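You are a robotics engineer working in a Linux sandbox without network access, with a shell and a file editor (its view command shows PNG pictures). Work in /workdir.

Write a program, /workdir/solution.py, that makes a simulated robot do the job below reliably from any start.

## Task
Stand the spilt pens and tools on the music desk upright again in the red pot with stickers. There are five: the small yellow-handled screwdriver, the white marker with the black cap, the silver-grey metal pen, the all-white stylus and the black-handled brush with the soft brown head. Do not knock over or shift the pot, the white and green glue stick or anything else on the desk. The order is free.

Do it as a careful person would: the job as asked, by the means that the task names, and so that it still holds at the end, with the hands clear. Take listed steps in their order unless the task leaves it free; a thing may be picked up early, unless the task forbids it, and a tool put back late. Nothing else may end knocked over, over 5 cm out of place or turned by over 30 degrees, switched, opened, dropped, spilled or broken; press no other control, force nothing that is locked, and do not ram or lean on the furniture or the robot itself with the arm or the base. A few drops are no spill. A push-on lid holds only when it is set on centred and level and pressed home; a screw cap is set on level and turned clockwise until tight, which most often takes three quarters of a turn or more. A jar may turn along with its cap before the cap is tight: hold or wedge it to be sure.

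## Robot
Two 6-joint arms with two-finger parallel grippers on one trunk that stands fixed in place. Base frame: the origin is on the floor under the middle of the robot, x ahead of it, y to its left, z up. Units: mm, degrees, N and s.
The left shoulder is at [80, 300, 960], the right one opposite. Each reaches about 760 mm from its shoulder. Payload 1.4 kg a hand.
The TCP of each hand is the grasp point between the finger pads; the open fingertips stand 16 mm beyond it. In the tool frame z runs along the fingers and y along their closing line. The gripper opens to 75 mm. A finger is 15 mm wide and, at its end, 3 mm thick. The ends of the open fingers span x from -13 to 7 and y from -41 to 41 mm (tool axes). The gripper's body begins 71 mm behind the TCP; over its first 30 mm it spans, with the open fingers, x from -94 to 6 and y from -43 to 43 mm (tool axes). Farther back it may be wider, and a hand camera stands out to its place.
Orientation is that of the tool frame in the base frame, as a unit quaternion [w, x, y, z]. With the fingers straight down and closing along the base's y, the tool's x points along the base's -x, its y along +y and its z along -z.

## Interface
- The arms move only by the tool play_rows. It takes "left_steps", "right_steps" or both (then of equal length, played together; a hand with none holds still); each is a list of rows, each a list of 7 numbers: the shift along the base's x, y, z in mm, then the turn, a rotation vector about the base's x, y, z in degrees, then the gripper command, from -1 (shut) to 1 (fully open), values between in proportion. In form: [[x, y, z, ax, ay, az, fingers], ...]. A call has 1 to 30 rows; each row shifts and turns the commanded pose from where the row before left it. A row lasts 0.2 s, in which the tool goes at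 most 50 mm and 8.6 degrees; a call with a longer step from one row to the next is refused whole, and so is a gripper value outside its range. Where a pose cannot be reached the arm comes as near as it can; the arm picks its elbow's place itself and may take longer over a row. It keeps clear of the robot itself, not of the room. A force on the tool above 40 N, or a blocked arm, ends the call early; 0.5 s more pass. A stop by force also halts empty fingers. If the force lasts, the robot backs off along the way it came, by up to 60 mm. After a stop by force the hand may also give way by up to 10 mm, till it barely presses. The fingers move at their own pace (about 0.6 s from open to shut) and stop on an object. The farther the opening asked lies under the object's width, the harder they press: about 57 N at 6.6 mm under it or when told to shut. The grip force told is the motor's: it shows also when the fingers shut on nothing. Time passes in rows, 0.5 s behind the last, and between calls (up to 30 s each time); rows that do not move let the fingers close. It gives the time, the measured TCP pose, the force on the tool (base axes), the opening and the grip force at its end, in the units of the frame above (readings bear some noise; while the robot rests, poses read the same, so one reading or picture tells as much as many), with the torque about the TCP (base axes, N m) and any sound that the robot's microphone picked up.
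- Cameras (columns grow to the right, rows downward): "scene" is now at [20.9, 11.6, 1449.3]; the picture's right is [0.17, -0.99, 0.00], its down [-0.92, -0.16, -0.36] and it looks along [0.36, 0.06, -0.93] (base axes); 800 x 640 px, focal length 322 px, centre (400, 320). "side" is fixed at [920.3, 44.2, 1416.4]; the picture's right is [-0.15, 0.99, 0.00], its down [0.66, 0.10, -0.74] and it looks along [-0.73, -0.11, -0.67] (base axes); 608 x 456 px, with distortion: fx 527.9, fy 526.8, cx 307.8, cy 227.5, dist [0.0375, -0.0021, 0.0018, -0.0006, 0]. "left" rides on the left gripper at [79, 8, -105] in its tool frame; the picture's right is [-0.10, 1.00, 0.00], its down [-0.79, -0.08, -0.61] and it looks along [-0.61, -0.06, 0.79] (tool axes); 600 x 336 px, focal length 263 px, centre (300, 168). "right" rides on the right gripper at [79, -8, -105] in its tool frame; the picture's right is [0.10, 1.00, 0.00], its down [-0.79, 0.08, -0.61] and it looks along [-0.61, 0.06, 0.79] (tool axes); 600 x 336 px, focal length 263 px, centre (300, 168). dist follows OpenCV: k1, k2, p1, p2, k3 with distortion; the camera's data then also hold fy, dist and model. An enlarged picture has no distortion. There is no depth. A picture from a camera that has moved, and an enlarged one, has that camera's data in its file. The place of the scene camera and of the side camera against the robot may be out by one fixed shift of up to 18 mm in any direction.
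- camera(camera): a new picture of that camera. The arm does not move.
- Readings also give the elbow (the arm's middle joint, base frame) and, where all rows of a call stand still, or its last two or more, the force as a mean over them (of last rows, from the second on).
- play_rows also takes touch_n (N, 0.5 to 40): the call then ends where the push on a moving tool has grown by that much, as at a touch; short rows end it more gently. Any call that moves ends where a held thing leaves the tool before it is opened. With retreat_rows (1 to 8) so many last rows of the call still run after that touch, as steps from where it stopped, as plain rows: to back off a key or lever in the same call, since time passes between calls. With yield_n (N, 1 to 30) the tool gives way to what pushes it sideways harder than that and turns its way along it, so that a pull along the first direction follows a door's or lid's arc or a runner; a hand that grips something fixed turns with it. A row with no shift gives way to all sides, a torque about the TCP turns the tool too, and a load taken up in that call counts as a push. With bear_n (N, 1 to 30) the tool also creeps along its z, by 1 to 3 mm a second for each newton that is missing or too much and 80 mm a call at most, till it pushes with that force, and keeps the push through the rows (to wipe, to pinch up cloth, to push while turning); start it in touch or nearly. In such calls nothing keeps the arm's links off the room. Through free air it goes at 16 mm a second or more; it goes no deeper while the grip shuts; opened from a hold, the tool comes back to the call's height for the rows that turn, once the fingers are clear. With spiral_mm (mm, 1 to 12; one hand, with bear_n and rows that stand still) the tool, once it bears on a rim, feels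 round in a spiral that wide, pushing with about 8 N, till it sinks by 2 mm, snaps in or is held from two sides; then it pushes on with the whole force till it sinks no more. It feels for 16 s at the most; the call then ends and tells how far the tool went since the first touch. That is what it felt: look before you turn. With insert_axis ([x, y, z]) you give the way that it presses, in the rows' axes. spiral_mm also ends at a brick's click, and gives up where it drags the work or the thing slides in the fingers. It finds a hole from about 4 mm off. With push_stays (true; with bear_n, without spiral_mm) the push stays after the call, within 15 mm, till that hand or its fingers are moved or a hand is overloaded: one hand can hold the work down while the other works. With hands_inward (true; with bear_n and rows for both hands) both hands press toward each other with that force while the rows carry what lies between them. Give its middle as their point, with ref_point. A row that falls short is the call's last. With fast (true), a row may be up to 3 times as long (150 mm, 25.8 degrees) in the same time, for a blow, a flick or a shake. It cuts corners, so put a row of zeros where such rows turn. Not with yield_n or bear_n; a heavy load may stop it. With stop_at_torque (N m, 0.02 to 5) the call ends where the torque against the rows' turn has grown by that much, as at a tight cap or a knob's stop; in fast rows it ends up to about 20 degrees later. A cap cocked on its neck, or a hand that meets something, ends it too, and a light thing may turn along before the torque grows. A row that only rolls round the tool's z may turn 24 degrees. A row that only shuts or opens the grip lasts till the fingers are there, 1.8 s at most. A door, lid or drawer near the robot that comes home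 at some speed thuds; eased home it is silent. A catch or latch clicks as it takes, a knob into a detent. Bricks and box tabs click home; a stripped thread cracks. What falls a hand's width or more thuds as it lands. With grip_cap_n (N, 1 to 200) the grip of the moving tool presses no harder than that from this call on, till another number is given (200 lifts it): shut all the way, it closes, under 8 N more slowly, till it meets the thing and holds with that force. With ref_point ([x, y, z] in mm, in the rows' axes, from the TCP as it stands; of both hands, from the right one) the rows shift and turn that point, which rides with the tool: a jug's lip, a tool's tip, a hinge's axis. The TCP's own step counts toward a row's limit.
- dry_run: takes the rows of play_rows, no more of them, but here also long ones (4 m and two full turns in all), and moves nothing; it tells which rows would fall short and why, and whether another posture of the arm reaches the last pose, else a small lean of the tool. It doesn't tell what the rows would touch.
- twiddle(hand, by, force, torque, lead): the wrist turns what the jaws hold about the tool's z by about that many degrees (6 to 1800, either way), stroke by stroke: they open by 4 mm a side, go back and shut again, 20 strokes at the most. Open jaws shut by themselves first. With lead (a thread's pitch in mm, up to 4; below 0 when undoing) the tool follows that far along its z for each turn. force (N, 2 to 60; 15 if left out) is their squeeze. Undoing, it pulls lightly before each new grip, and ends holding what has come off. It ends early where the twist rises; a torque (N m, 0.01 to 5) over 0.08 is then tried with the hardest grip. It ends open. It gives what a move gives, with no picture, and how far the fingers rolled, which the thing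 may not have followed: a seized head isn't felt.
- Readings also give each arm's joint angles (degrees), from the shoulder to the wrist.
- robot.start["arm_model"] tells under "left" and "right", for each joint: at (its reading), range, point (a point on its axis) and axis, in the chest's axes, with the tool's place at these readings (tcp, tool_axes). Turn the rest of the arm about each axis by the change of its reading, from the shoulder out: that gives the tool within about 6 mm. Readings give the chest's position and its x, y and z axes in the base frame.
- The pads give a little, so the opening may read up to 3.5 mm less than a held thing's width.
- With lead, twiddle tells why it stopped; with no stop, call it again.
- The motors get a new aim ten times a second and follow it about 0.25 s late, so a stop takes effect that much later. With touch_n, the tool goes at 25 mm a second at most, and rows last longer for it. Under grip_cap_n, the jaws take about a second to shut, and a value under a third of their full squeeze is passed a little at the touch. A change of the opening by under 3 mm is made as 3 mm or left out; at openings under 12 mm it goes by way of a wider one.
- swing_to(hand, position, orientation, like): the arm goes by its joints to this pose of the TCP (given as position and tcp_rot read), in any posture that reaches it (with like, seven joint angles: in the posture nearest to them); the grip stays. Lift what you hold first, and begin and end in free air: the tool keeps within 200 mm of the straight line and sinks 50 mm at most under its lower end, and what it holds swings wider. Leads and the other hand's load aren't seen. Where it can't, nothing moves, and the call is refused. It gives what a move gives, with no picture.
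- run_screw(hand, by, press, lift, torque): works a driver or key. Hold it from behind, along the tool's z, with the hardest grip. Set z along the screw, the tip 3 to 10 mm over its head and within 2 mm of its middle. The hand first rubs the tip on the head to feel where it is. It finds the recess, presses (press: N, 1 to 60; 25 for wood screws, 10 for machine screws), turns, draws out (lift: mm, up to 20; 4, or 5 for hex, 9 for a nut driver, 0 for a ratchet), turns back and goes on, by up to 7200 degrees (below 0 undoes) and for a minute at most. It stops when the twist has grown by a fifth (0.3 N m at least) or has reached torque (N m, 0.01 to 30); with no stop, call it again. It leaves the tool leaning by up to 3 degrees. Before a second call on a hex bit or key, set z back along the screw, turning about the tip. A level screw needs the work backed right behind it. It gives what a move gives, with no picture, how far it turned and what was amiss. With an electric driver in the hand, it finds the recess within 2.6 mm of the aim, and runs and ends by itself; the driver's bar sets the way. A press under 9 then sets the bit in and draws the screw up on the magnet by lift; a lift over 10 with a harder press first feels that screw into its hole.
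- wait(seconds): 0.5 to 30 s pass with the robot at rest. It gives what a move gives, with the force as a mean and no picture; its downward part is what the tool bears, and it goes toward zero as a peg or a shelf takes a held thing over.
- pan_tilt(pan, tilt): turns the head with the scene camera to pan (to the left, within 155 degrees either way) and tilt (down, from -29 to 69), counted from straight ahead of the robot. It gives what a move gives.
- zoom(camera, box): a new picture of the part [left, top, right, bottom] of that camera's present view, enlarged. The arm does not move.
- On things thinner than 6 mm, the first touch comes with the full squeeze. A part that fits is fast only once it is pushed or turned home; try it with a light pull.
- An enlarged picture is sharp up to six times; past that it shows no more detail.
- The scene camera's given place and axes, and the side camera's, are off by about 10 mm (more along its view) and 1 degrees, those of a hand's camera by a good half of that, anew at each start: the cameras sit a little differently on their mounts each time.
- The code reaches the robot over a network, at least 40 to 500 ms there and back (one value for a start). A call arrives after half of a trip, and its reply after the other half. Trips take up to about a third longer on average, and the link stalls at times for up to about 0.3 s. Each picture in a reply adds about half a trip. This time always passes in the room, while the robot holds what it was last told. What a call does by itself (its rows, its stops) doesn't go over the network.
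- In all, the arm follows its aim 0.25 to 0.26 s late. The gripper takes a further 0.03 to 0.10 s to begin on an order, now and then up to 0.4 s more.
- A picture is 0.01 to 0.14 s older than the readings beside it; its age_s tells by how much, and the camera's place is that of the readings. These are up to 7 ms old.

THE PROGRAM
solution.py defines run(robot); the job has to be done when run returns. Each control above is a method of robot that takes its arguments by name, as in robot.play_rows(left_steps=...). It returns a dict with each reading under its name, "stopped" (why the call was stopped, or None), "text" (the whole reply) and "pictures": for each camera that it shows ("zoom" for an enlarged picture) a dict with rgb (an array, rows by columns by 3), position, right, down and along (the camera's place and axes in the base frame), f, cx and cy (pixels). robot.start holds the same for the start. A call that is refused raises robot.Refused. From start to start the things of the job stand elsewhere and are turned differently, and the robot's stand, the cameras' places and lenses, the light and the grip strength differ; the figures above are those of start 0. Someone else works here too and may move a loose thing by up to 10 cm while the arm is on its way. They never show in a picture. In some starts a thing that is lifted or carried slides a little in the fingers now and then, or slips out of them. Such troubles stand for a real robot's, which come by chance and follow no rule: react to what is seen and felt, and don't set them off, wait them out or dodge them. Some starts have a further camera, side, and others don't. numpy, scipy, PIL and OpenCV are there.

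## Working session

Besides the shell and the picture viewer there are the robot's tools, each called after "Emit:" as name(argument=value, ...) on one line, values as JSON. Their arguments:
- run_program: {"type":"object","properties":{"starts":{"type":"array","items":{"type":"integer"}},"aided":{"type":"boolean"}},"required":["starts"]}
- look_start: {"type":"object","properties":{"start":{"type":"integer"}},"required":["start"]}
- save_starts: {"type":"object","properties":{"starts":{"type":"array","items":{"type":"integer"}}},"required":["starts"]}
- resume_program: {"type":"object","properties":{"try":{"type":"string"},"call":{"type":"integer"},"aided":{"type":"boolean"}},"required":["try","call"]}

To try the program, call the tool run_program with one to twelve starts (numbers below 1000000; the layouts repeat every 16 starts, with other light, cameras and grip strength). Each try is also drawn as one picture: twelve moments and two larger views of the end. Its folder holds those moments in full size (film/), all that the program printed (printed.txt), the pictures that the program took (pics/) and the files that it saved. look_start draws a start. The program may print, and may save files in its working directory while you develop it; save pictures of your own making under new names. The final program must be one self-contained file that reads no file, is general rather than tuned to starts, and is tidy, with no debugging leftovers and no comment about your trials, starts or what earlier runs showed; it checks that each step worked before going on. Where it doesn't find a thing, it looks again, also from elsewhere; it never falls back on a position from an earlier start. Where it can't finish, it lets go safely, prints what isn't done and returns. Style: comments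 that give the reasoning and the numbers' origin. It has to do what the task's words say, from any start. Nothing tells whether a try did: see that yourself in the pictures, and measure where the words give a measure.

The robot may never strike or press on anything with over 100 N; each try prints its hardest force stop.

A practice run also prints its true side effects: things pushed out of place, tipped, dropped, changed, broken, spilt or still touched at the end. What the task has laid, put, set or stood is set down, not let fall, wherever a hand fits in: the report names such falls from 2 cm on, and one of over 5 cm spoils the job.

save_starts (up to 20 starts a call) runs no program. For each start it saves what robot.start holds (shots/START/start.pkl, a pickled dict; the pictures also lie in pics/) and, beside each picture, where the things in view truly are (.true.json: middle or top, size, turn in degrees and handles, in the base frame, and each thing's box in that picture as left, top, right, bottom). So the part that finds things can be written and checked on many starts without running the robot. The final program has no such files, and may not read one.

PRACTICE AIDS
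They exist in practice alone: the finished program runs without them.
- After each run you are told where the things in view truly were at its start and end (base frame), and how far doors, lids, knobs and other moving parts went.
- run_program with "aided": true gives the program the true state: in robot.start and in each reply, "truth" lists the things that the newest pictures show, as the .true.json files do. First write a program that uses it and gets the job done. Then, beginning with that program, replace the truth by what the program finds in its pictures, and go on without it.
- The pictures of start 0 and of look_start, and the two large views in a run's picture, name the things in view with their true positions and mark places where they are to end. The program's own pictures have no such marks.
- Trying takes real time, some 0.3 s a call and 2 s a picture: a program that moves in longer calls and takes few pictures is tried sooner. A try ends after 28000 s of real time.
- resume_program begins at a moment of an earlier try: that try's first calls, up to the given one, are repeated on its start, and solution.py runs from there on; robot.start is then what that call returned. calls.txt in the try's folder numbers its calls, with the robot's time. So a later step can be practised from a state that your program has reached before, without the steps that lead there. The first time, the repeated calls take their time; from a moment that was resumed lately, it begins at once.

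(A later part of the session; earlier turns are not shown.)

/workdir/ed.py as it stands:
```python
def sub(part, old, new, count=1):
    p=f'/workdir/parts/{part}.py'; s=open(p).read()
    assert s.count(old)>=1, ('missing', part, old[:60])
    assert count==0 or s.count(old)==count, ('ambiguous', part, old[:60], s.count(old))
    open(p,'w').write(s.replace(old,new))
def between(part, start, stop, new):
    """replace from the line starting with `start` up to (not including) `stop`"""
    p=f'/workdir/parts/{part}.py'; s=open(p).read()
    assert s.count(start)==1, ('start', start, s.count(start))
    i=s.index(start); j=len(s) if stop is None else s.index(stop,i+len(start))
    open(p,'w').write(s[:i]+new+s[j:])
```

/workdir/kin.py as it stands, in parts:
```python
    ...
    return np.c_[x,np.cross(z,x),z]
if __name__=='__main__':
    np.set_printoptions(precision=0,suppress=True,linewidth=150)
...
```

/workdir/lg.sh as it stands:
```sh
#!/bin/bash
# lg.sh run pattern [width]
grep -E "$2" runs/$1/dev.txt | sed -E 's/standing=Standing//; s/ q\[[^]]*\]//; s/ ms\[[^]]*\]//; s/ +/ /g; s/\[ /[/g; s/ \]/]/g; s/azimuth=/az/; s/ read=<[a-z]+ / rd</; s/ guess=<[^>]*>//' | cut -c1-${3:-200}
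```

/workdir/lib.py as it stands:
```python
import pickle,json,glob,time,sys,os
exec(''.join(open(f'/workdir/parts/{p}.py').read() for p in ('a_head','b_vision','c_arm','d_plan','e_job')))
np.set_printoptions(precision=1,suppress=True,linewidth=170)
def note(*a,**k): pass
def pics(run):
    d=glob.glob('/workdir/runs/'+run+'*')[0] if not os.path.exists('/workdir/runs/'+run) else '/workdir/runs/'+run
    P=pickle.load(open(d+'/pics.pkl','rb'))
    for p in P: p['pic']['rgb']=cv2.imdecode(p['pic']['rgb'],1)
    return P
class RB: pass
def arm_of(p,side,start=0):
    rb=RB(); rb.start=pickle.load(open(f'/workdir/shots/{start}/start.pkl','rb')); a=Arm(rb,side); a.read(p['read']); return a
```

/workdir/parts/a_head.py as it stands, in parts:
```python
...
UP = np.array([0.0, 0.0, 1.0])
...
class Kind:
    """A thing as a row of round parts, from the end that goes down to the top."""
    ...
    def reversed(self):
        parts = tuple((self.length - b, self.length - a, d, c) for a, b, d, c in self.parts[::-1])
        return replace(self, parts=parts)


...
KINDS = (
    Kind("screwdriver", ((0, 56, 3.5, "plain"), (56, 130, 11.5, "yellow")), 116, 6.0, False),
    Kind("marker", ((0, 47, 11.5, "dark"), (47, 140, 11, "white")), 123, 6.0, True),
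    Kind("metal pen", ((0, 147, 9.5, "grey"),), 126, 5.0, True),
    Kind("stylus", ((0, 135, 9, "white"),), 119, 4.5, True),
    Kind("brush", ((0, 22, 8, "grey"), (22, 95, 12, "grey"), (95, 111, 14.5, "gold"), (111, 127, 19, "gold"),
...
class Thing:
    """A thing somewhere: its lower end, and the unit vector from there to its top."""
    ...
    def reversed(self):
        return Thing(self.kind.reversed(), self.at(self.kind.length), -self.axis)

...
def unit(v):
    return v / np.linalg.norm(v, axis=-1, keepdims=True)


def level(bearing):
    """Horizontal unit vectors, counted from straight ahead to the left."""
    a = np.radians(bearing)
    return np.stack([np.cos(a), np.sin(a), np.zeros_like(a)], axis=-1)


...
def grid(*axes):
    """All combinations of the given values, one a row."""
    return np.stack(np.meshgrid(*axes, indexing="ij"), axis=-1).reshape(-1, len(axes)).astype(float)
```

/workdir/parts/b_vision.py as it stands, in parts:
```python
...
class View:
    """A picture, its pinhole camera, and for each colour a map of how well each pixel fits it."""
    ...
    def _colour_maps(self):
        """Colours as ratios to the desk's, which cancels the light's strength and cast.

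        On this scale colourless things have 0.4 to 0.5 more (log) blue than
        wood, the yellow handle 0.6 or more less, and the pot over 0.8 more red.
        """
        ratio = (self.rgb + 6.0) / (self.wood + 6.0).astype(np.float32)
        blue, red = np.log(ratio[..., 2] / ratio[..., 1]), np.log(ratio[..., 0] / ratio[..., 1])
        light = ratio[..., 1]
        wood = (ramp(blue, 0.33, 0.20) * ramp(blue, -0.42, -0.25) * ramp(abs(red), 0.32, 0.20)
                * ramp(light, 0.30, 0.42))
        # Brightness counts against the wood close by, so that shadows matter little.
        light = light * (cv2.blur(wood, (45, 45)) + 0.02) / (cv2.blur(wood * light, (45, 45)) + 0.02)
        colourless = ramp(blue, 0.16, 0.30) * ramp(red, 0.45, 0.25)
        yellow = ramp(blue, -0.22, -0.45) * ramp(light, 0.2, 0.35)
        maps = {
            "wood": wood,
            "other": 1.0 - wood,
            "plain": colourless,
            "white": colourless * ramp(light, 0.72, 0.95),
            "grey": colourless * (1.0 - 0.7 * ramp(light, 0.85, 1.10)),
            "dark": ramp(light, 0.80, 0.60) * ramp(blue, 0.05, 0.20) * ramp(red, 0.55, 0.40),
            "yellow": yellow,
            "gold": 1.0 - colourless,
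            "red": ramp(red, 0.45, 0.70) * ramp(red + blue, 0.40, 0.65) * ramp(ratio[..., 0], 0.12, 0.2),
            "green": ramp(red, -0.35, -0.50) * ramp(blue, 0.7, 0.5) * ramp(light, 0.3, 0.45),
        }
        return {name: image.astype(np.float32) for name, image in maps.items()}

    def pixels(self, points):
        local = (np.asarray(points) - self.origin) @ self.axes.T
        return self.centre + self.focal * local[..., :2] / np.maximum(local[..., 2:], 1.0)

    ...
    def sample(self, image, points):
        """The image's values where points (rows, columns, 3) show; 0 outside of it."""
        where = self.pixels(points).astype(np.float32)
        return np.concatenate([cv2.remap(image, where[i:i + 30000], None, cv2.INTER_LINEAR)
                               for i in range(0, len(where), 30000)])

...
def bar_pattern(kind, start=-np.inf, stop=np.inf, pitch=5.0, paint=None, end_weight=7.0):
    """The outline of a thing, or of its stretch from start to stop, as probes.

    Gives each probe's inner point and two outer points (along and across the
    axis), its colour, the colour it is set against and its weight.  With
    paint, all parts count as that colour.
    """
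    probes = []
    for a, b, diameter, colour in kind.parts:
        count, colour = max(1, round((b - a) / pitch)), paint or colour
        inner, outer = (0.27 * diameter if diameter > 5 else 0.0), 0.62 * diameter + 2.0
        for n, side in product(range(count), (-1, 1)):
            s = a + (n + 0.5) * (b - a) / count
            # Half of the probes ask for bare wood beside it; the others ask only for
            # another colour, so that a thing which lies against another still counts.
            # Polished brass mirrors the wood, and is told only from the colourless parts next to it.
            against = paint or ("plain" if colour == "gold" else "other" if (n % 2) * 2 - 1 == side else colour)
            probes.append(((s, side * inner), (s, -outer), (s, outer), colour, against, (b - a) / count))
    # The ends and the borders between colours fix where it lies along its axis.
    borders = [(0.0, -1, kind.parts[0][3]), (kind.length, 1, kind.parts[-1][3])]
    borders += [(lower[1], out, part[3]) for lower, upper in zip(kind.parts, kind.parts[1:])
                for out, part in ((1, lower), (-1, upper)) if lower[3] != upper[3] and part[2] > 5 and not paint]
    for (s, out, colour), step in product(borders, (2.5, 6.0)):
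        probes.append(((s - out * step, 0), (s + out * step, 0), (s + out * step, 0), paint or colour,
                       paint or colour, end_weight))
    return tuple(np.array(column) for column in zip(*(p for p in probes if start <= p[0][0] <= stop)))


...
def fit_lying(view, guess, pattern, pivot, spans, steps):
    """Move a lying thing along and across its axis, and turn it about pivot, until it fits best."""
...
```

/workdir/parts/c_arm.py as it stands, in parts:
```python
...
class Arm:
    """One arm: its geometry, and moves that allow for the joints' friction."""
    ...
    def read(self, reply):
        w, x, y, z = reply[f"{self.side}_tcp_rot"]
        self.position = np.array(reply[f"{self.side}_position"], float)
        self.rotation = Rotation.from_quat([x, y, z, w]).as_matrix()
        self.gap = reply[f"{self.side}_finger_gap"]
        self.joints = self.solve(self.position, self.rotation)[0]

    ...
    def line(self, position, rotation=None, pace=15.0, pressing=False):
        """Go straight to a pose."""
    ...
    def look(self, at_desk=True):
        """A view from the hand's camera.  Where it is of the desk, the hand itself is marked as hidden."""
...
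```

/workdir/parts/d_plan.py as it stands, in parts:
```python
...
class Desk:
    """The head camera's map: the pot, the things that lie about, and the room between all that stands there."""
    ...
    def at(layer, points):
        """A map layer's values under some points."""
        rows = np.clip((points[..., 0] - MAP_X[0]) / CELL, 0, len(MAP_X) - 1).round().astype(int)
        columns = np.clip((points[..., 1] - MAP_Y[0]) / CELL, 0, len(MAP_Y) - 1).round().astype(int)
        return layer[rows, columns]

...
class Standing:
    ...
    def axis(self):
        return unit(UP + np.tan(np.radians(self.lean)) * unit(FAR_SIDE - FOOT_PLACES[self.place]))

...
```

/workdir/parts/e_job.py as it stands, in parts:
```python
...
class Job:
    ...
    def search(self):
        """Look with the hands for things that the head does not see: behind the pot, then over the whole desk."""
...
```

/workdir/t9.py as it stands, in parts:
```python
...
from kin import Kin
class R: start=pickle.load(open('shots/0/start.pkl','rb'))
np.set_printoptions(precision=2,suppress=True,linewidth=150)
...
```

```bash
cd /workdir && ./lg.sh 018_start35 "^#(18[5-9]|19[0-5]|26[2-9]) " 260 | grep -v -E "plans|lying|glue"; sed -n 185,192p runs/018_start35/calls.txt | cut -c1-400; echo; ./lg.sh 018_start37 "." 250 | awk '/^#159 .*choice/{f=1} /^#237/{f=0} f' | grep -v -E " down " 
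```

```text
#185 t273 choice thing=<screw foot[171.2 -150.5 756.] b-0.5 z0.00> grip=<r f1 at36 a10 r0 p9> place=<screw foot[223.2 2.8 756.] b-75.0 z0.00> merit=0.60
#188 t287 stray stray=0.00
#188 t287 hover d042 arm=r p[287.7 -115.4 836.2] gap68.5 thing=<screw foot[300.9 -116.2 756.] b-174.1 z0.00> score=1.00
#190 t289 setback trouble=the right arm stopped: it fell short arm=r p[267.5 -119. 824.5] gap68.5
#262 t398 choice thing=<screw foot[219.9 -123.3 756.] b75.6 z0.00> grip=<r f0 at116 a10 r0 p10> place=None merit=1.08
#265 t411 stray stray=0.00
#265 t411 hover d059 arm=r p[244.7 23. 836.2] gap31.6 thing=<screw foot[228.4 -97.3 756.] b72.8 z0.00> score=1.00
#268 t413 sight d060 arm=r p[261.9 14.7 796.9] gap31.6 thing=<screw foot[228.4 -97.3 756.] b72.8 z0.00> score=0.00
#268 t413 setback trouble=it is no longer under the fingers arm=r p[261.9 14.7 796.9] gap31.6
185 277.8 s zoom
186 280.7 s play_rows
187 286.6 s play_rows
188 286.7 s camera
189 288.1 s play_rows
190 288.8 s play_rows
191 289.9 s wait
192 290.9 s play_rows

#159 t278 choice thing=<metal foot[268.3 95.1 755.] b1.1 z0.00> grip=<l f0 at126 a0 r0 p10> place=None merit=1.14
#162 t293 stray stray=0.00
#162 t293 hover d039 arm=l p[402.6 81.9 837.4] gap29.1 thing=<metal foot[250.7 87.5 755.] b-1.3 z0.00> score=0.88
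#165 t296 sight d040 arm=l p[375. 85.3 796.2] gap29.1 thing=<metal foot[253.9 85.6 755.] b-1.5 z0.00> score=0.88
#167 t298 sight d041 arm=l p[380.3 82.2 782.9] gap29.1 thing=<metal foot[247. 85.9 755.] b-1.6 z0.00> score=0.86
#172 t303 sight d042 arm=l p[373.7 81.2 767.6] gap29.1 thing=<metal foot[237.6 86.5 756.6] b-1.8 z0.00> score=0.80
#173 t304 gripped arm=l p[373.9 81.3 767.5] gap8.3 desk_z=1.60 aside=1.01
#174 t307 lifted arm=l p[375.3 81.3 837.4] gap8.3 at=137.50
 TRUE pen -15,-2 t16 f938
#176 t313 held best=[16.4 -5.3 -1.2] fit=0.95
#176 t313 over d043 arm=l p[607.3 -71.2 1046.1] gap8.3 thing=<metal foot[625.7 -55.9 901.4] b-31.4 z0.97> score=0.95 pot=[617.3 -58.9 0.] (place=3, az-50, lean=14.0, drop=6.0) rd<foot[585.2 -60.8 911.4] b-32.9 z0.97>
 TRUE pen -15,5 t16 f933
#178 t315 held best=[16.2 -6.6 0.] fit=0.94
#178 t315 over d044 arm=l p[606.9 -64. 1042.4] gap8.3 thing=<metal foot[623.6 -47.5 898.4] b-33.6 z0.97> score=0.94 pot=[617.3 -58.9 0.] (place=3, az-50, lean=14.0, drop=6.0) rd<foot[585.1 -53.3 907.6] b-33.6 z0.97>
 TRUE pen -23,9 t12 f860
#190 t330 in d045 arm=l p[596.6 -59.6 968.8] gap8.3 short=70.56 place=3 touched=True
 TRUE POT 622,-74; pen -39,17 t15 f814
#206 t350 rim d046 coarse=[0.4 0.6 1.4] best=[-1.9 -2. 0.4 2.1 -0.4] fit=0.56
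#206 t350 inside error=[17.8 4.5 0.] over=18.00 sag=9.40 arm=l p[584. -54.1 921.6] gap8.3
 TRUE POT 627,-76; screw 1,4 t32 f750; marke 13,-7 t27 f753; pen -38,18 t15 f817; stylu 3,14 t31 f751
#210 t354 in d047 arm=l p[590.9 -52.6 925.5] gap8.3 short=27.90 place=1 touched=True
 TRUE pen -22,15 t14 f859
#223 t372 in d048 arm=l p[603.3 -50.9 965.1] gap8.3 short=69.52 place=4 touched=True
 TRUE pen -28,15 t15 f860
#235 t387 in d049 arm=l p[598.5 -53.1 966.9] gap8.3 short=70.77 place=2 touched=True
#248 t413 glue best=[647.9 35.9] fit=0.97
#248 t413 lying c=[met[342. 102.]0.86, met[342. 102.]0.86, bru[492. 127.]0.74, bru[325. 100.]0.49, met[483. 65.]0.36, met[483. 65.]0.36, bru[475. 47.]0.36, bru[403. 105.]0.29, scr[349. 102.]0.19]
#248 t413 survey d050 desk=pot[624.1 -61.5] glue[647.9 35.9 0.] metal[342. 102.]b3(0.86) brush[492. 127.]b79(0.79)
#249 t413 plans plans=[]
#249 t413 plans plans=[]
#249 t413 plans plans=[[metal pen, <r f0 at126 a-10 r-8 p10>, 0.87]]
#249 t413 choice thing=<metal foot[268.7 97.9 755.] b3.3 z0.00> grip=<r f0 at126 a-10 r-8 p10> place=None merit=0.87
#252 t428 stray stray=0.00
#252 t428 hover d051 arm=r p[396.2 89.4 843.1] gap29.1 thing=<metal foot[279.1 88.2 755.] b2.1 z0.00> score=0.98
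#255 t432 sight d052 arm=r p[400.5 91.2 793.9] gap29.1 thing=<metal foot[280. 88.1 755.] b1.7 z0.00> score=0.91
#257 t433 sight d053 arm=r p[403.8 91. 781.1] gap29.1 thing=<metal foot[280.1 88.9 755.] b1.5 z0.00> score=0.90
#261 t437 sight d054 arm=r p[404. 91.9 771.8] gap29.1 thing=<metal foot[273.5 89.1 761.2] b1.1 z0.00> score=0.82
#262 t439 gripped arm=r p[403.9 91.9 771.5] gap8.0 desk_z=6.22 aside=1.61
#263 t441 lifted arm=r p[404.1 91.6 837.6] gap8.0 at=133.17
 TRUE pen 5,3 t12 f910
#265 t447 held best=[12.3 3.6 3.4] fit=0.98
#265 t447 over d055 arm=r p[639.1 -86.3 1029.7] gap8.0 thing=<metal foot[620.6 -52.2 905.7] b-21.2 z0.96> score=0.98 pot=[625.6 -62.1 0.] (place=3, az30, lean=14.0, drop=6.0) rd<foot[620.8 -63.6 902.1] b-32.2 z0.97>
 TRUE pen 17,3 t12 f909
#267 t449 held best=[12.4 2.6 1.4] fit=0.98
#267 t449 over d056 arm=r p[650.9 -87.2 1029.1] gap8.0 thing=<metal foot[637.4 -51.4 904.3] b-28.5 z0.97> score=0.98 pot=[625.6 -62. 0.] (place=3, az30, lean=14.0, drop=6.0) rd<foot[633.5 -64.3 901.4] b-33.4 z0.97>
 TRUE screw 1,2 t32 f750; pen 0,6 t12 f779; stylu 9,18 t28 f751
#282 t465 rim d057 coarse=[0.3 1.4 1.5] best=[1.8 -1. -0.3 -1.7 4.1] fit=0.69
#282 t465 inside error=[10.6 4.6 0.] over=12.61 sag=-1.54 arm=r p[631. -80.1 898.4] gap8.0
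 TRUE screw 1,0 t32 f750; pen 3,8 t12 f764; stylu 12,19 t27 f752
#286 t470 in d058 arm=r p[634.8 -77.7 883.7] gap8.0 short=3.91 place=3 touched=False
 TRUE pen 5,11 t26 f754
#291 t481 glue best=[647.7 35.9] fit=0.97
#291 t481 lying c=[bru[491. 127.]0.74, bru[475. 47.]0.36, bru[493. 127.]0.32, met[493. 109.]0.21, met[483. 65.]0.16, bru[263. 300.]0.15, mar[490. 107.]-0.14, mar[481. 68.]-0.15]
#291 t481 survey d059 desk=pot[624.1 -61.5] glue[647.7 35.9 0.] brush[491. 127.]b79(0.79)
#292 t481 added d060 added=1547.21
#292 t481 plans plans=[]
#292 t481 plans plans=[]
#292 t481 plans plans=[]
#292 t481 plans plans=[]
#292 t481 plans plans=[[brush, None, -inf]]
#292 t481 plans plans=[[brush, None, -inf], [brush, <l f1 at79 a10 r-8 p10>, 0.82]]
#292 t481 choice thing=<brush foot[474.7 41.7 762.] b78.9 z0.00> grip=<l f1 at79 a10 r-8 p10> place=<brush foot[462.4 163.6 762.] b-105.0 z0.00> merit=0.82
#295 t499 stray stray=0.00
#295 t499 hover d061 arm=l p[502.4 119.6 835.4] gap32.3 thing=<brush foot[515.6 192. 762.] b-101.3 z0.00> score=0.64
#298 t502 sight d062 arm=l p[499.3 114. 796.6] gap32.3 thing=<brush foot[514.3 189.6 762.] b-101.1 z0.00> score=0.73
#300 t503 sight d063 arm=l p[498.3 112.1 781.9] gap32.3 thing=<brush foot[515.7 188.4 762.] b-103.7 z0.00> score=0.75
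#304 t507 sight d064 arm=l p[496.8 112.9 771.7] gap32.3 thing=<brush foot[516.9 193.4 767.8] b-99.9 z0.00> score=0.87
#305 t509 gripped arm=l p[496.6 112.1 771.9] gap13.1 desk_z=5.78 aside=4.67
#306 t511 lifted arm=l p[496.7 112.8 838.9] gap13.1 at=82.92
 TRUE brush -180,138 t85 f809
#309 t520 stray stray=0.00
#317 t535 glue best=[647.8 35.9] fit=0.97
#317 t535 lying c=[bru[442. 75.]0.90, bru[454. 150.]0.55, bru[443. 73.]0.15, met[447. 88.]0.15, met[456. 138.]0.08, bru[262. 306.]0.08, mar[445. 91.]-0.17]
#317 t535 survey d065 desk=pot[624.1 -61.4] glue[647.8 35.9 0.] brush[442. 75.]b-99(0.93)
#318 t535 plans plans=[]
#318 t535 plans plans=[]
#318 t535 plans plans=[]
#318 t535 plans plans=[]
#318 t535 plans plans=[[brush, <l f0 at112 a10 r-8 p10>, 0.97]]
#318 t535 choice thing=<brush foot[455.5 160.2 762.] b-99.0 z0.00> grip=<l f0 at112 a10 r-8 p10> place=None merit=0.97
#321 t550 stray stray=0.00
#321 t550 hover d066 arm=l p[444.4 30.4 836.5] gap52.2 thing=<brush foot[470. 133. 762.] b-105.3 z0.00> score=0.87
#324 t553 sight d067 arm=l p[439.7 25. 797.7] gap52.2 thing=<brush foot[467. 135.7 762.] b-102.8 z0.00> score=0.84
#326 t554 sight d068 arm=l p[441.6 25.3 782.] gap52.2 thing=<brush foot[472.2 136.6 762.] b-105.8 z0.00> score=0.84
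#330 t559 sight d069 arm=l p[439.8 26.4 774.2] gap52.2 thing=<brush foot[465.1 140.8 770.3] b-101.2 z0.00> score=0.89
#331 t561 gripped arm=l p[439.7 26.7 774.2] gap21.4 desk_z=8.28 aside=1.20
#332 t564 lifted arm=l p[439.4 27.4 841.1] gap21.4 at=116.26
 TRUE brush -1,-10 t6 f899
#334 t571 held best=[-5.5 -14.4 -5.8] fit=0.98
#334 t571 over d070 arm=l p[631.7 -79. 1026.7] gap21.4 thing=<brush foot[616.5 -91.9 902.5] b54.6 z0.98> score=0.98 pot=[625.7 -62. 0.] (place=4, az-30, lean=14.0, drop=6.0) rd<foot[610.3 -95.6 912.8] b31.0 z0.97>
 TRUE brush 15,10 t5 f906
#336 t573 held best=[-5.9 -13.9 -6.1] fit=0.98
#336 t573 over d071 arm=l p[647.2 -58.5 1033.1] gap21.4 thing=<brush foot[634.4 -72.2 908.9] b61.5 z0.98> score=0.98 pot=[625.1 -62. 0.] (place=4, az-30, lean=14.0, drop=6.0) rd<foot[628.2 -76.1 918.9] b35.3 z0.97>
 TRUE brush 2,5 t6 f788
#349 t588 rim d072 coarse=[0.4 -1.9 1.2] best=[3.3 -0.4 -1. 0.8 2.4] fit=0.82
#349 t588 inside error=[11.3 -12.9 0.] over=32.38 sag=8.99 arm=l p[631.9 -67.9 915.2] gap21.4
 TRUE brush 6,-5 t5 f761; marke 17,-7 t23 f753; stylu 9,18 t28 f752
#356 t596 in d073 arm=l p[636. -76.7 889.1] gap21.4 short=12.28 place=4 touched=True
 TRUE brush 6,-13 t26 f752; POT 629,-75; screw 1,2 t32 f750; marke 17,-7 t23 f753; pen 3,19 t29 f753; stylu 10,19 t28 f752
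#361 t606 glue best=[647.7 36.1] fit=0.97
#361 t606 lying c=[bru[262. 299.]-0.04, bru[643. 153.]-0.07, bru[262. 307.]-0.07, bru[639. 147.]-0.23]
#361 t606 survey d074 desk=pot[626.9 -60.6] glue[647.7 36.1 0.] 
#362 t606 added d075 added=3030.57
```

```bash
cd /workdir && python3 mont.py 018_start37 39 40 41 42 44 46 -w 640 -n 3
```

```text
(no output)
```

View /workdir/v.png

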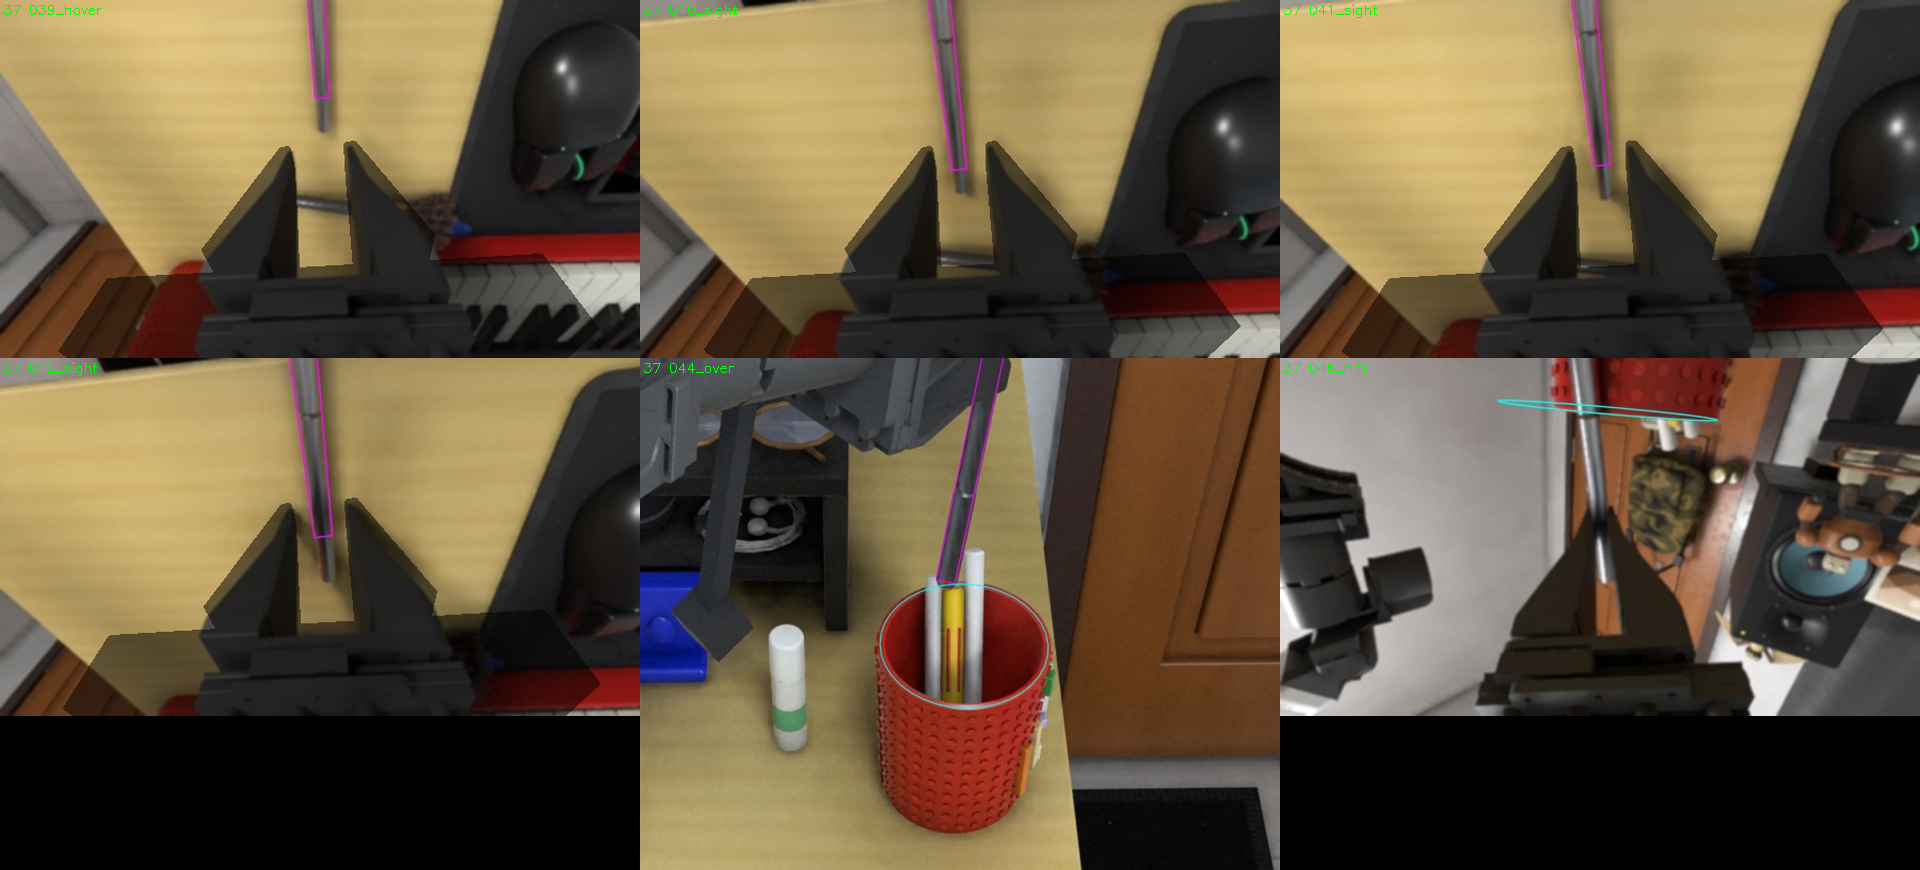

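```bash
cd /workdir && cat > t24.py <<'EOF'
exec(open('lib.py').read())
# straightened pictures of each thing from surveys
rows=[]
for run in ('018_start37','018_start32','018_start40'):
    P={p['n']:p for p in pics(run)}
    v=View(P[3]['pic']); D=Desk(v,set(),False)
    raw=P[3]['pic']['rgb'].astype(np.float32)
    for t in sorted(D.lying,key=lambda t:t.kind.name):
        if t.kind.name in ('metal pen','stylus','marker'):
            g=grid(np.arange(-12,12,.125),np.arange(-15,165,.125)).reshape(192,-1,2)
            pts=t.at(g[...,1])+g[...,:1]*np.cross(UP,t.axis)
            im=v.sample(raw,pts).astype(np.uint8).copy()
            for s in (0,t.kind.length): cv2.line(im,(int((s+15)*8),0),(int((s+15)*8),30),(255,0,255),1)
            rows.append(im[32:-32] if 0 else im)
cv2.imwrite('v.png',cv2.resize(np.vstack(rows)[...,::-1],None,fx=.7,fy=.7,interpolation=cv2.INTER_AREA))
EOF
python3 t24.py
```

```text
(no output)
```

View /workdir/v.png

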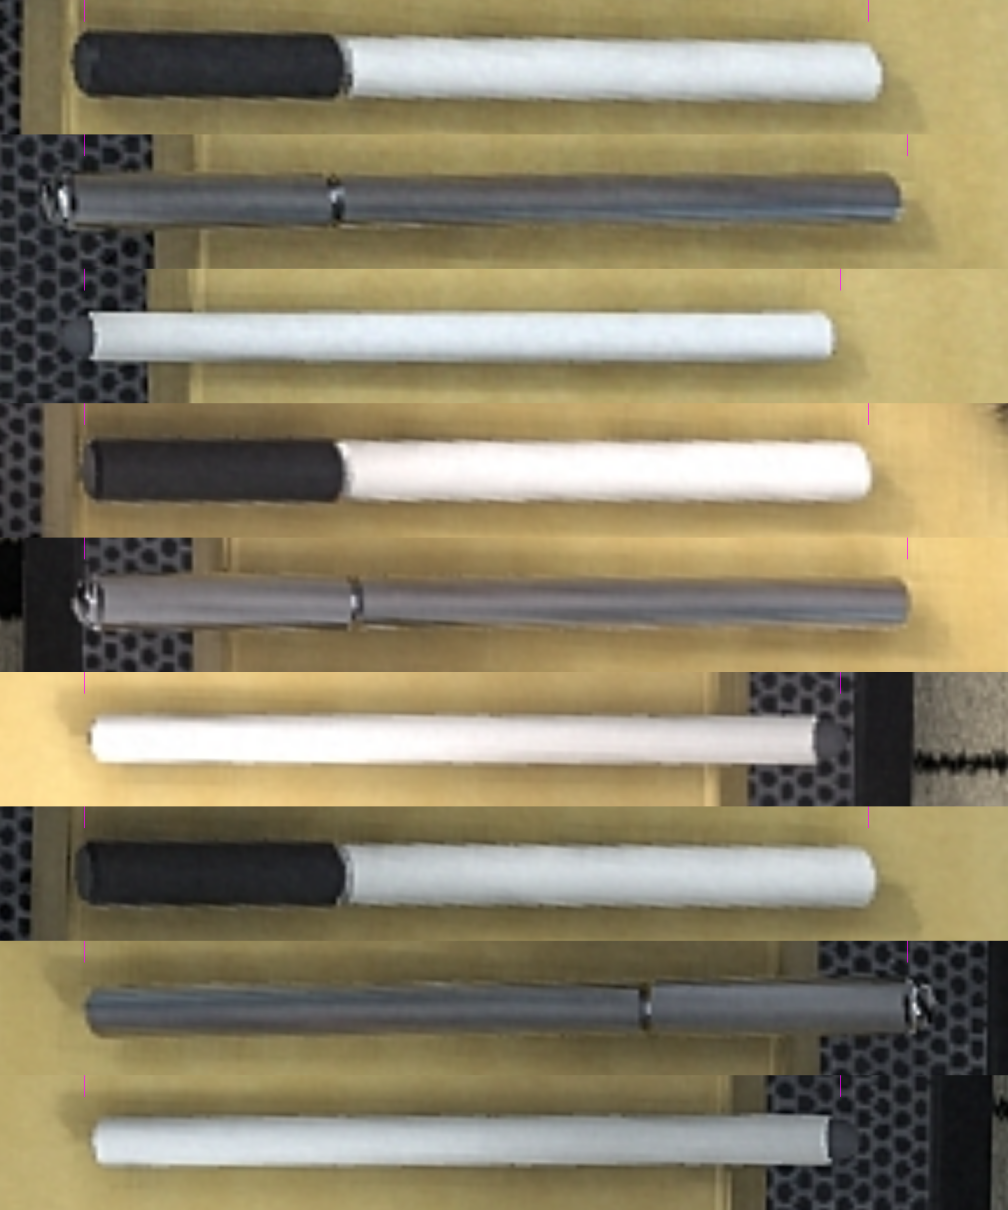

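```bash
cd /workdir && cat > t25.py <<'EOF'
exec(open('lib.py').read())
import re
def parse_thing(s,kind):
    m=re.search(r'foot\[([^\]]*)\] b(\S+)',s); return Thing(kind,np.array(m.group(1).split(),float),level(float(m.group(2))))
cases=[]
for d in sorted(glob.glob('runs/01[678]_*')):
    P={p['n']:p for p in pics(os.path.basename(d))}
    for l in open(d+'/dev.txt'):
        m=re.match(r'#(\d+) t\d+ (\w+) ',l)
        if not m: continue
        if m.group(2)=='choice':
            nm=re.search(r'thing=<(\w+)',l).group(1); kind=[k for k in KINDS if k.name.startswith(nm)][0]
            g=re.search(r'grip=<(\w) f(\d) at(\d+)',l); at=float(g.group(3)); side={'l':'left','r':'right'}[g.group(1)]
            if g.group(2)=='1': kind=kind.reversed()
        if m.group(2) in('hover','sight'):
            p=P[int(m.group(1))]
            cases.append(dict(run=os.path.basename(d),tag=m.group(2),d=l.split()[3],kind=kind.name,rev=g.group(2)=='1',at=at,side=side,
              guess=re.search(r'guess=<[^>]*>',l).group(0),thing=re.search(r'thing=<[^>]*>',l).group(0),score=float(l.split('score=')[1]),
              pic={**p['pic'],'rgb':cv2.imencode('.png',p['pic']['rgb'])[1]},read=p['read'],origin=p['origin']))
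pickle.dump(cases,open('cases.pkl','wb')); print(len(cases))
EOF
python3 t25.py
cat > t26.py <<'EOF'
exec(open('lib.py').read())
import re
def parse_thing(s,kind):
    m=re.search(r'foot\[([^\]]*)\] b(\S+)',s); return Thing(kind,np.array(m.group(1).split(),float),level(float(m.group(2))))
C=pickle.load(open('cases.pkl','rb'))
rb=RB(); rb.start=pickle.load(open('shots/0/start.pkl','rb'))
def load(c):
    kind=[k for k in KINDS if k.name==c['kind']][0]
    if c['rev']: kind=kind.reversed()
    a=Arm(rb,c['side']); a.read(c['read'])
    pic={**c['pic'],'rgb':cv2.imdecode(c['pic']['rgb'],1)}
    rb.camera=lambda camera:{'pictures':{camera:pic}}
    a.camera_shift=(c['origin']-np.array(pic['position']))@a.rotation
    return a.look(),parse_thing(c['guess'],kind),parse_thing(c['thing'],kind)
def fit(c,v,g,**k):
    at=c['at']
    if c['tag']=='hover': return fit_lying(v,g,bar_pattern(g.kind,at-85.,**k),at,(28,28,9),(4,2,3))
    return fit_lying(v,g,bar_pattern(g.kind,at-62.,at+28.,pitch=3.,**k),at,(10,7,4),(2,1,2))
def draw(v,things):
    im=np.ascontiguousarray(np.clip(v.rgb,0,255).astype(np.uint8)[...,::-1])
    for t,col in things:
        sw=unit(np.cross(t.axis,t.foot-v.origin))
        for a,b,d,_ in t.kind.parts:
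            p=v.pixels([t.at(a)-sw*d/2,t.at(a)+sw*d/2,t.at(b)+sw*d/2,t.at(b)-sw*d/2])
            cv2.polylines(im,[(p*8).round().astype(np.int32)],True,col,1,cv2.LINE_AA,3)
    return im
if __name__=='__main__':
    out=[]
    for i,c in enumerate(C):
        if c['score']<0.3: continue
        v,g,old=load(c)
        new,s=fit(c,v,g,end_weight=float(sys.argv[1]))
        dd=new.at(c['at'])-old.at(c['at'])
        out.append((i,dd@old.axis,dd@np.cross(UP,old.axis),s,c['score'],new))
    pickle.dump([(o[:5],o[5].foot,o[5].axis) for o in out],open('fits.pkl','wb'))
    for k in KINDS:
        o=np.array([x[1:5] for x in out if C[x[0]]['kind']==k.name])
        print(k.name,len(o),'along',np.percentile(o[:,0],[0,5,50,95,100]),'side',np.percentile(o[:,1],[0,5,50,95,100]),'score*100',np.percentile(o[:,2]*100,[0,5,50]),np.percentile(o[:,3]*100,[0,5,50]))
    ims=[]
    for i,al,sd,s,s0,new in sorted(out,key=lambda o:-np.hypot(o[1],3*o[2]))[:18]:
        c=C[i]; v,g,old=load(c); im=draw(v,[(old,(255,0,255)),(new,(0,255,0))])[:260,150:450].copy()
        cv2.putText(im,f"{c['run'][1:3]}.{c['run'][9:]} {c['d']} {al:.0f},{sd:.1f} {s0:.2f}>{s:.2f}",(2,250),0,.45,(0,255,255),1); ims.append(im)
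    cv2.imwrite('v.png',np.vstack([np.hstack(ims[i:i+6]) for i in (0,6,12)]))
EOF
python3 - <<'EOF'
from ed import *
sub('b_vision','''        inner, outer = (0.27 * diameter if diameter > 5 else 0.0), 0.62 * diameter + 2.0
''','''        # The flanks of steel mirror the wood, so it is probed near its axis.
        inner, outer = (0.08 if colour == "steel" or diameter < 5 else 0.27) * diameter, 0.62 * diameter + 2.0
''')
sub('b_vision','''        return {name: image.astype(np.float32) for name, image in maps.items()}
''','''        maps["steel"] = maps["grey"]
        return {name: image.astype(np.float32) for name, image in maps.items()}
''')
sub('a_head','''Kind("metal pen", ((0, 147, 9.5, "grey"),), 126''','''Kind("metal pen", ((0, 149, 9, "steel"),), 127''')
EOF
time python3 t26.py 18
```

```text
568
screwdriver 115 along [-3.  -0.1  0.1  2.5 12.3] side [-2.7 -0.8 -0.   0.6  6.5] score*100 [59.7 70.5 97.3] [48.  63.7 96. ]
marker 100 along [-0.4 -0.1  0.   0.2  4.6] side [-2.9 -0.3 -0.   0.1  1. ] score*100 [ 81.2  86.2 100. ] [ 76.  86. 100.]
metal pen 93 along [-3.9 -2.5 -1.4  2.2 24.5] side [-4.  -2.1 -1.1  0.1  2.2] score*100 [50.5 82.7 93.9] [63.  74.6 86. ]
stylus 94 along [-0.1 -0.   0.1  0.3  0.8] side [-0.2 -0.1  0.   0.2  0.3] score*100 [ 77.2  93.  100. ] [ 84.  95. 100.]
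brush 161 along [-2.7 -0.4  0.1  2.1 10.8] side [-8.3 -3.3 -0.   4.2  8.4] score*100 [49.7 63.8 74.9] [49. 59. 82.]
real	0m24.127s
user	0m24.319s
sys	0m0.228s
```

View /workdir/v.png

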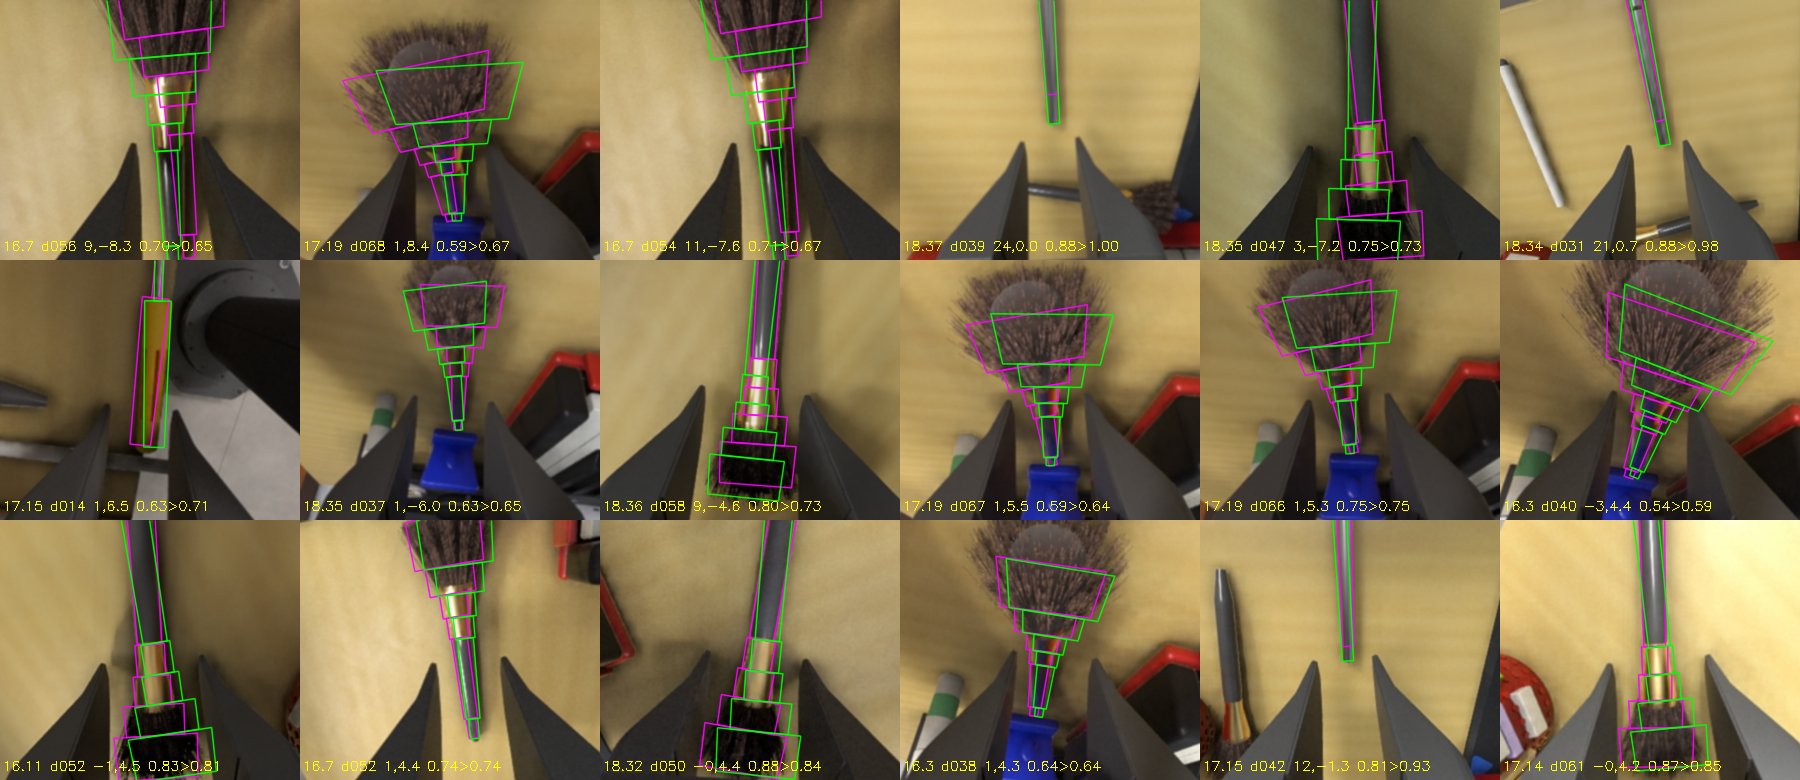

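```bash
cd /workdir && python3 t26.py 7 && python3 t26.py 10
```

```text
screwdriver 115 along [-2.9 -0.2 -0.   0.2  2.9] side [-2.6 -0.3 -0.   0.2  0.6] score*100 [47.  64.2 96.1] [48.  63.7 96. ]
marker 100 along [-0.7 -0.1 -0.   0.   0.9] side [-0.2 -0.1 -0.   0.1  0.3] score*100 [ 76.1  86.4 100. ] [ 76.  86. 100.]
metal pen 93 along [-4.6 -2.7 -1.5  6.6 24.3] side [-4.  -2.1 -1.1  0.1  3.4] score*100 [58.8 82.5 93.3] [63.  74.6 86. ]
stylus 94 along [-0.3 -0.1  0.   0.1  0.1] side [-0.1 -0.1  0.   0.1  0.2] score*100 [ 83.7  95.  100. ] [ 84.  95. 100.]
brush 161 along [-1.2 -0.1 -0.   0.1  2.9] side [-1.9 -0.2 -0.   0.1  1.1] score*100 [48.5 59.4 82.2] [49. 59. 82.]
screwdriver 115 along [-3.  -0.1  0.   1.7  2.9] side [-2.6 -0.5 -0.   0.3  6.6] score*100 [51.6 65.3 96. ] [48.  63.7 96. ]
marker 100 along [-0.4 -0.1  0.   0.1  4.1] side [-2.8 -0.3 -0.   0.1  0.9] score*100 [ 77.3  83.8 100. ] [ 76.  86. 100.]
metal pen 93 along [-3.9 -2.6 -1.5  3.1 24.4] side [-4.  -2.1 -1.1  0.1  2.5] score*100 [56.1 84.3 93.5] [63.  74.6 86. ]
stylus 94 along [-0.1 -0.   0.   0.1  0.3] side [-0.1 -0.1  0.   0.1  0.2] score*100 [ 83.1  94.6 100. ] [ 84.  95. 100.]
brush 161 along [-2.  -0.2  0.   1.8  9.1] side [-8.3 -0.2  0.   1.4  5.2] score*100 [51.2 61.1 79.9] [49. 59. 82.]
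```

View /workdir/v.png

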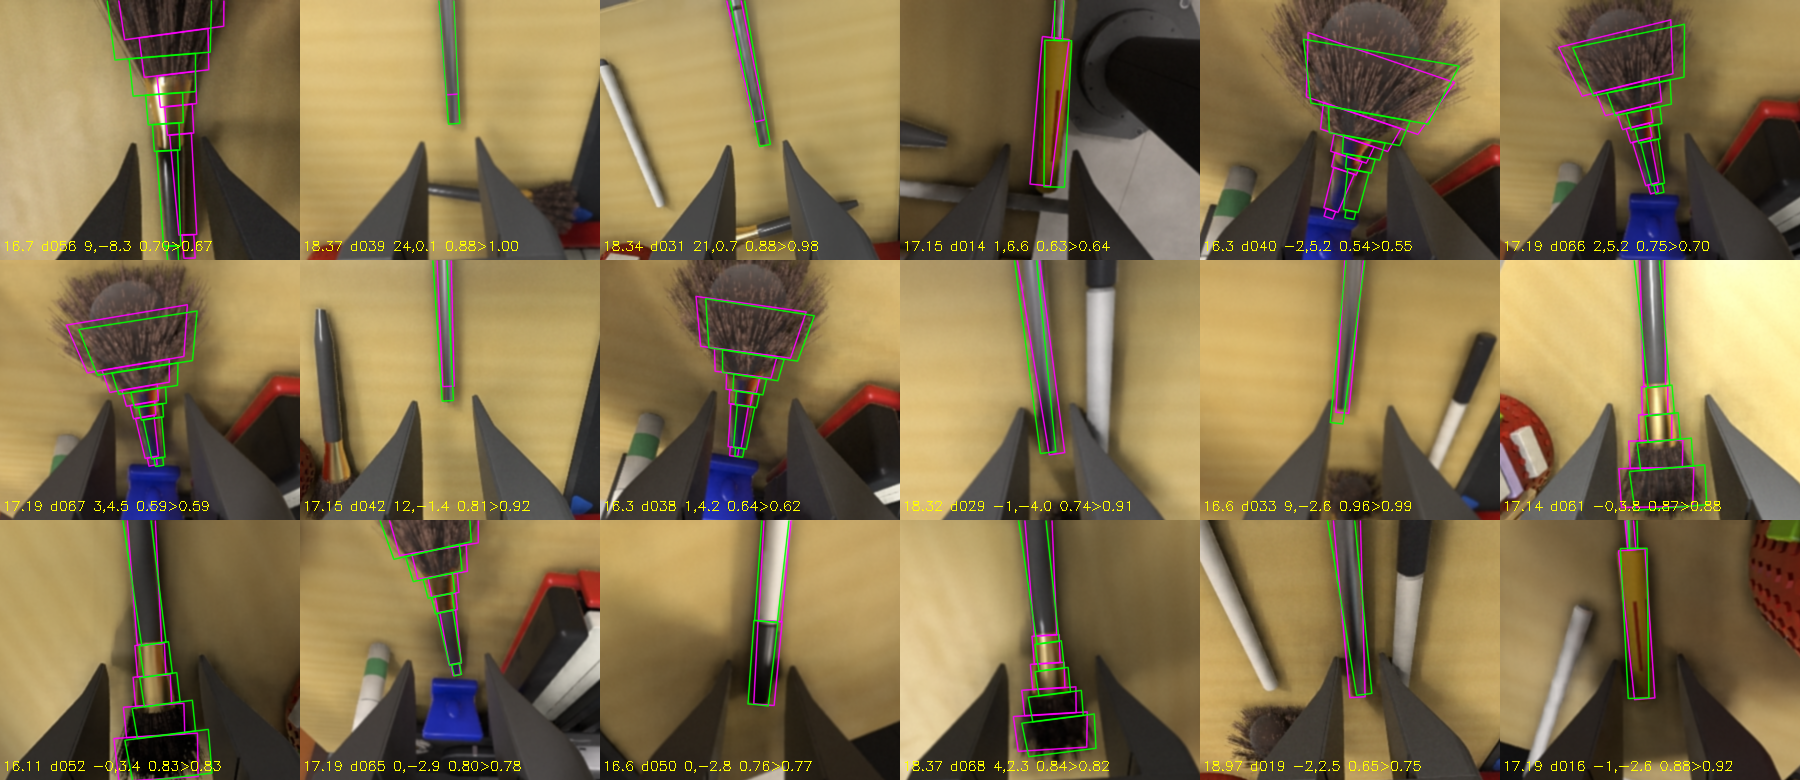

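```bash
cd /workdir && cat > t27.py <<'EOF'
src=open('t26.py').read().split("if __name__")[0]; exec(src)
ims=[]
sel=[c for i,c in enumerate(C) if c['kind']=='metal pen' and c['tag']=='sight' and (i+1==len(C) or C[i+1]['tag']=='hover') and c['score']>.3]
for c in sel[:20]:
    v,g,old=load(c); new,s=fit(c,v,g)
    gg=grid(np.arange(c['at']-65,c['at']+35,.25),np.arange(-12,12,.25)).reshape(400,-1,2)
    pts=new.at(gg[...,0])+gg[...,1:]*unit(np.cross(new.axis,new.foot-v.origin))
    im=np.clip(v.sample(v.rgb,pts),0,255).astype(np.uint8)[...,::-1].copy()
    m=(v.sample(v.maps['steel'],pts)*255).astype(np.uint8); m=cv2.cvtColor(m,cv2.COLOR_GRAY2BGR)
    for a in (im,m):
        for x in (-4.5,4.5): a[::6,int((x+12)*4)]=(0,255,0)
        a[int((new.kind.length-c['at']+65)*4),::3]=(0,255,0)
    ims.append(np.hstack([im,m]))
cv2.imwrite('v.png',np.vstack([np.hstack(ims[i:i+10]) for i in (0,10)]))
EOF
python3 t27.py
```

```text
(no output)
```

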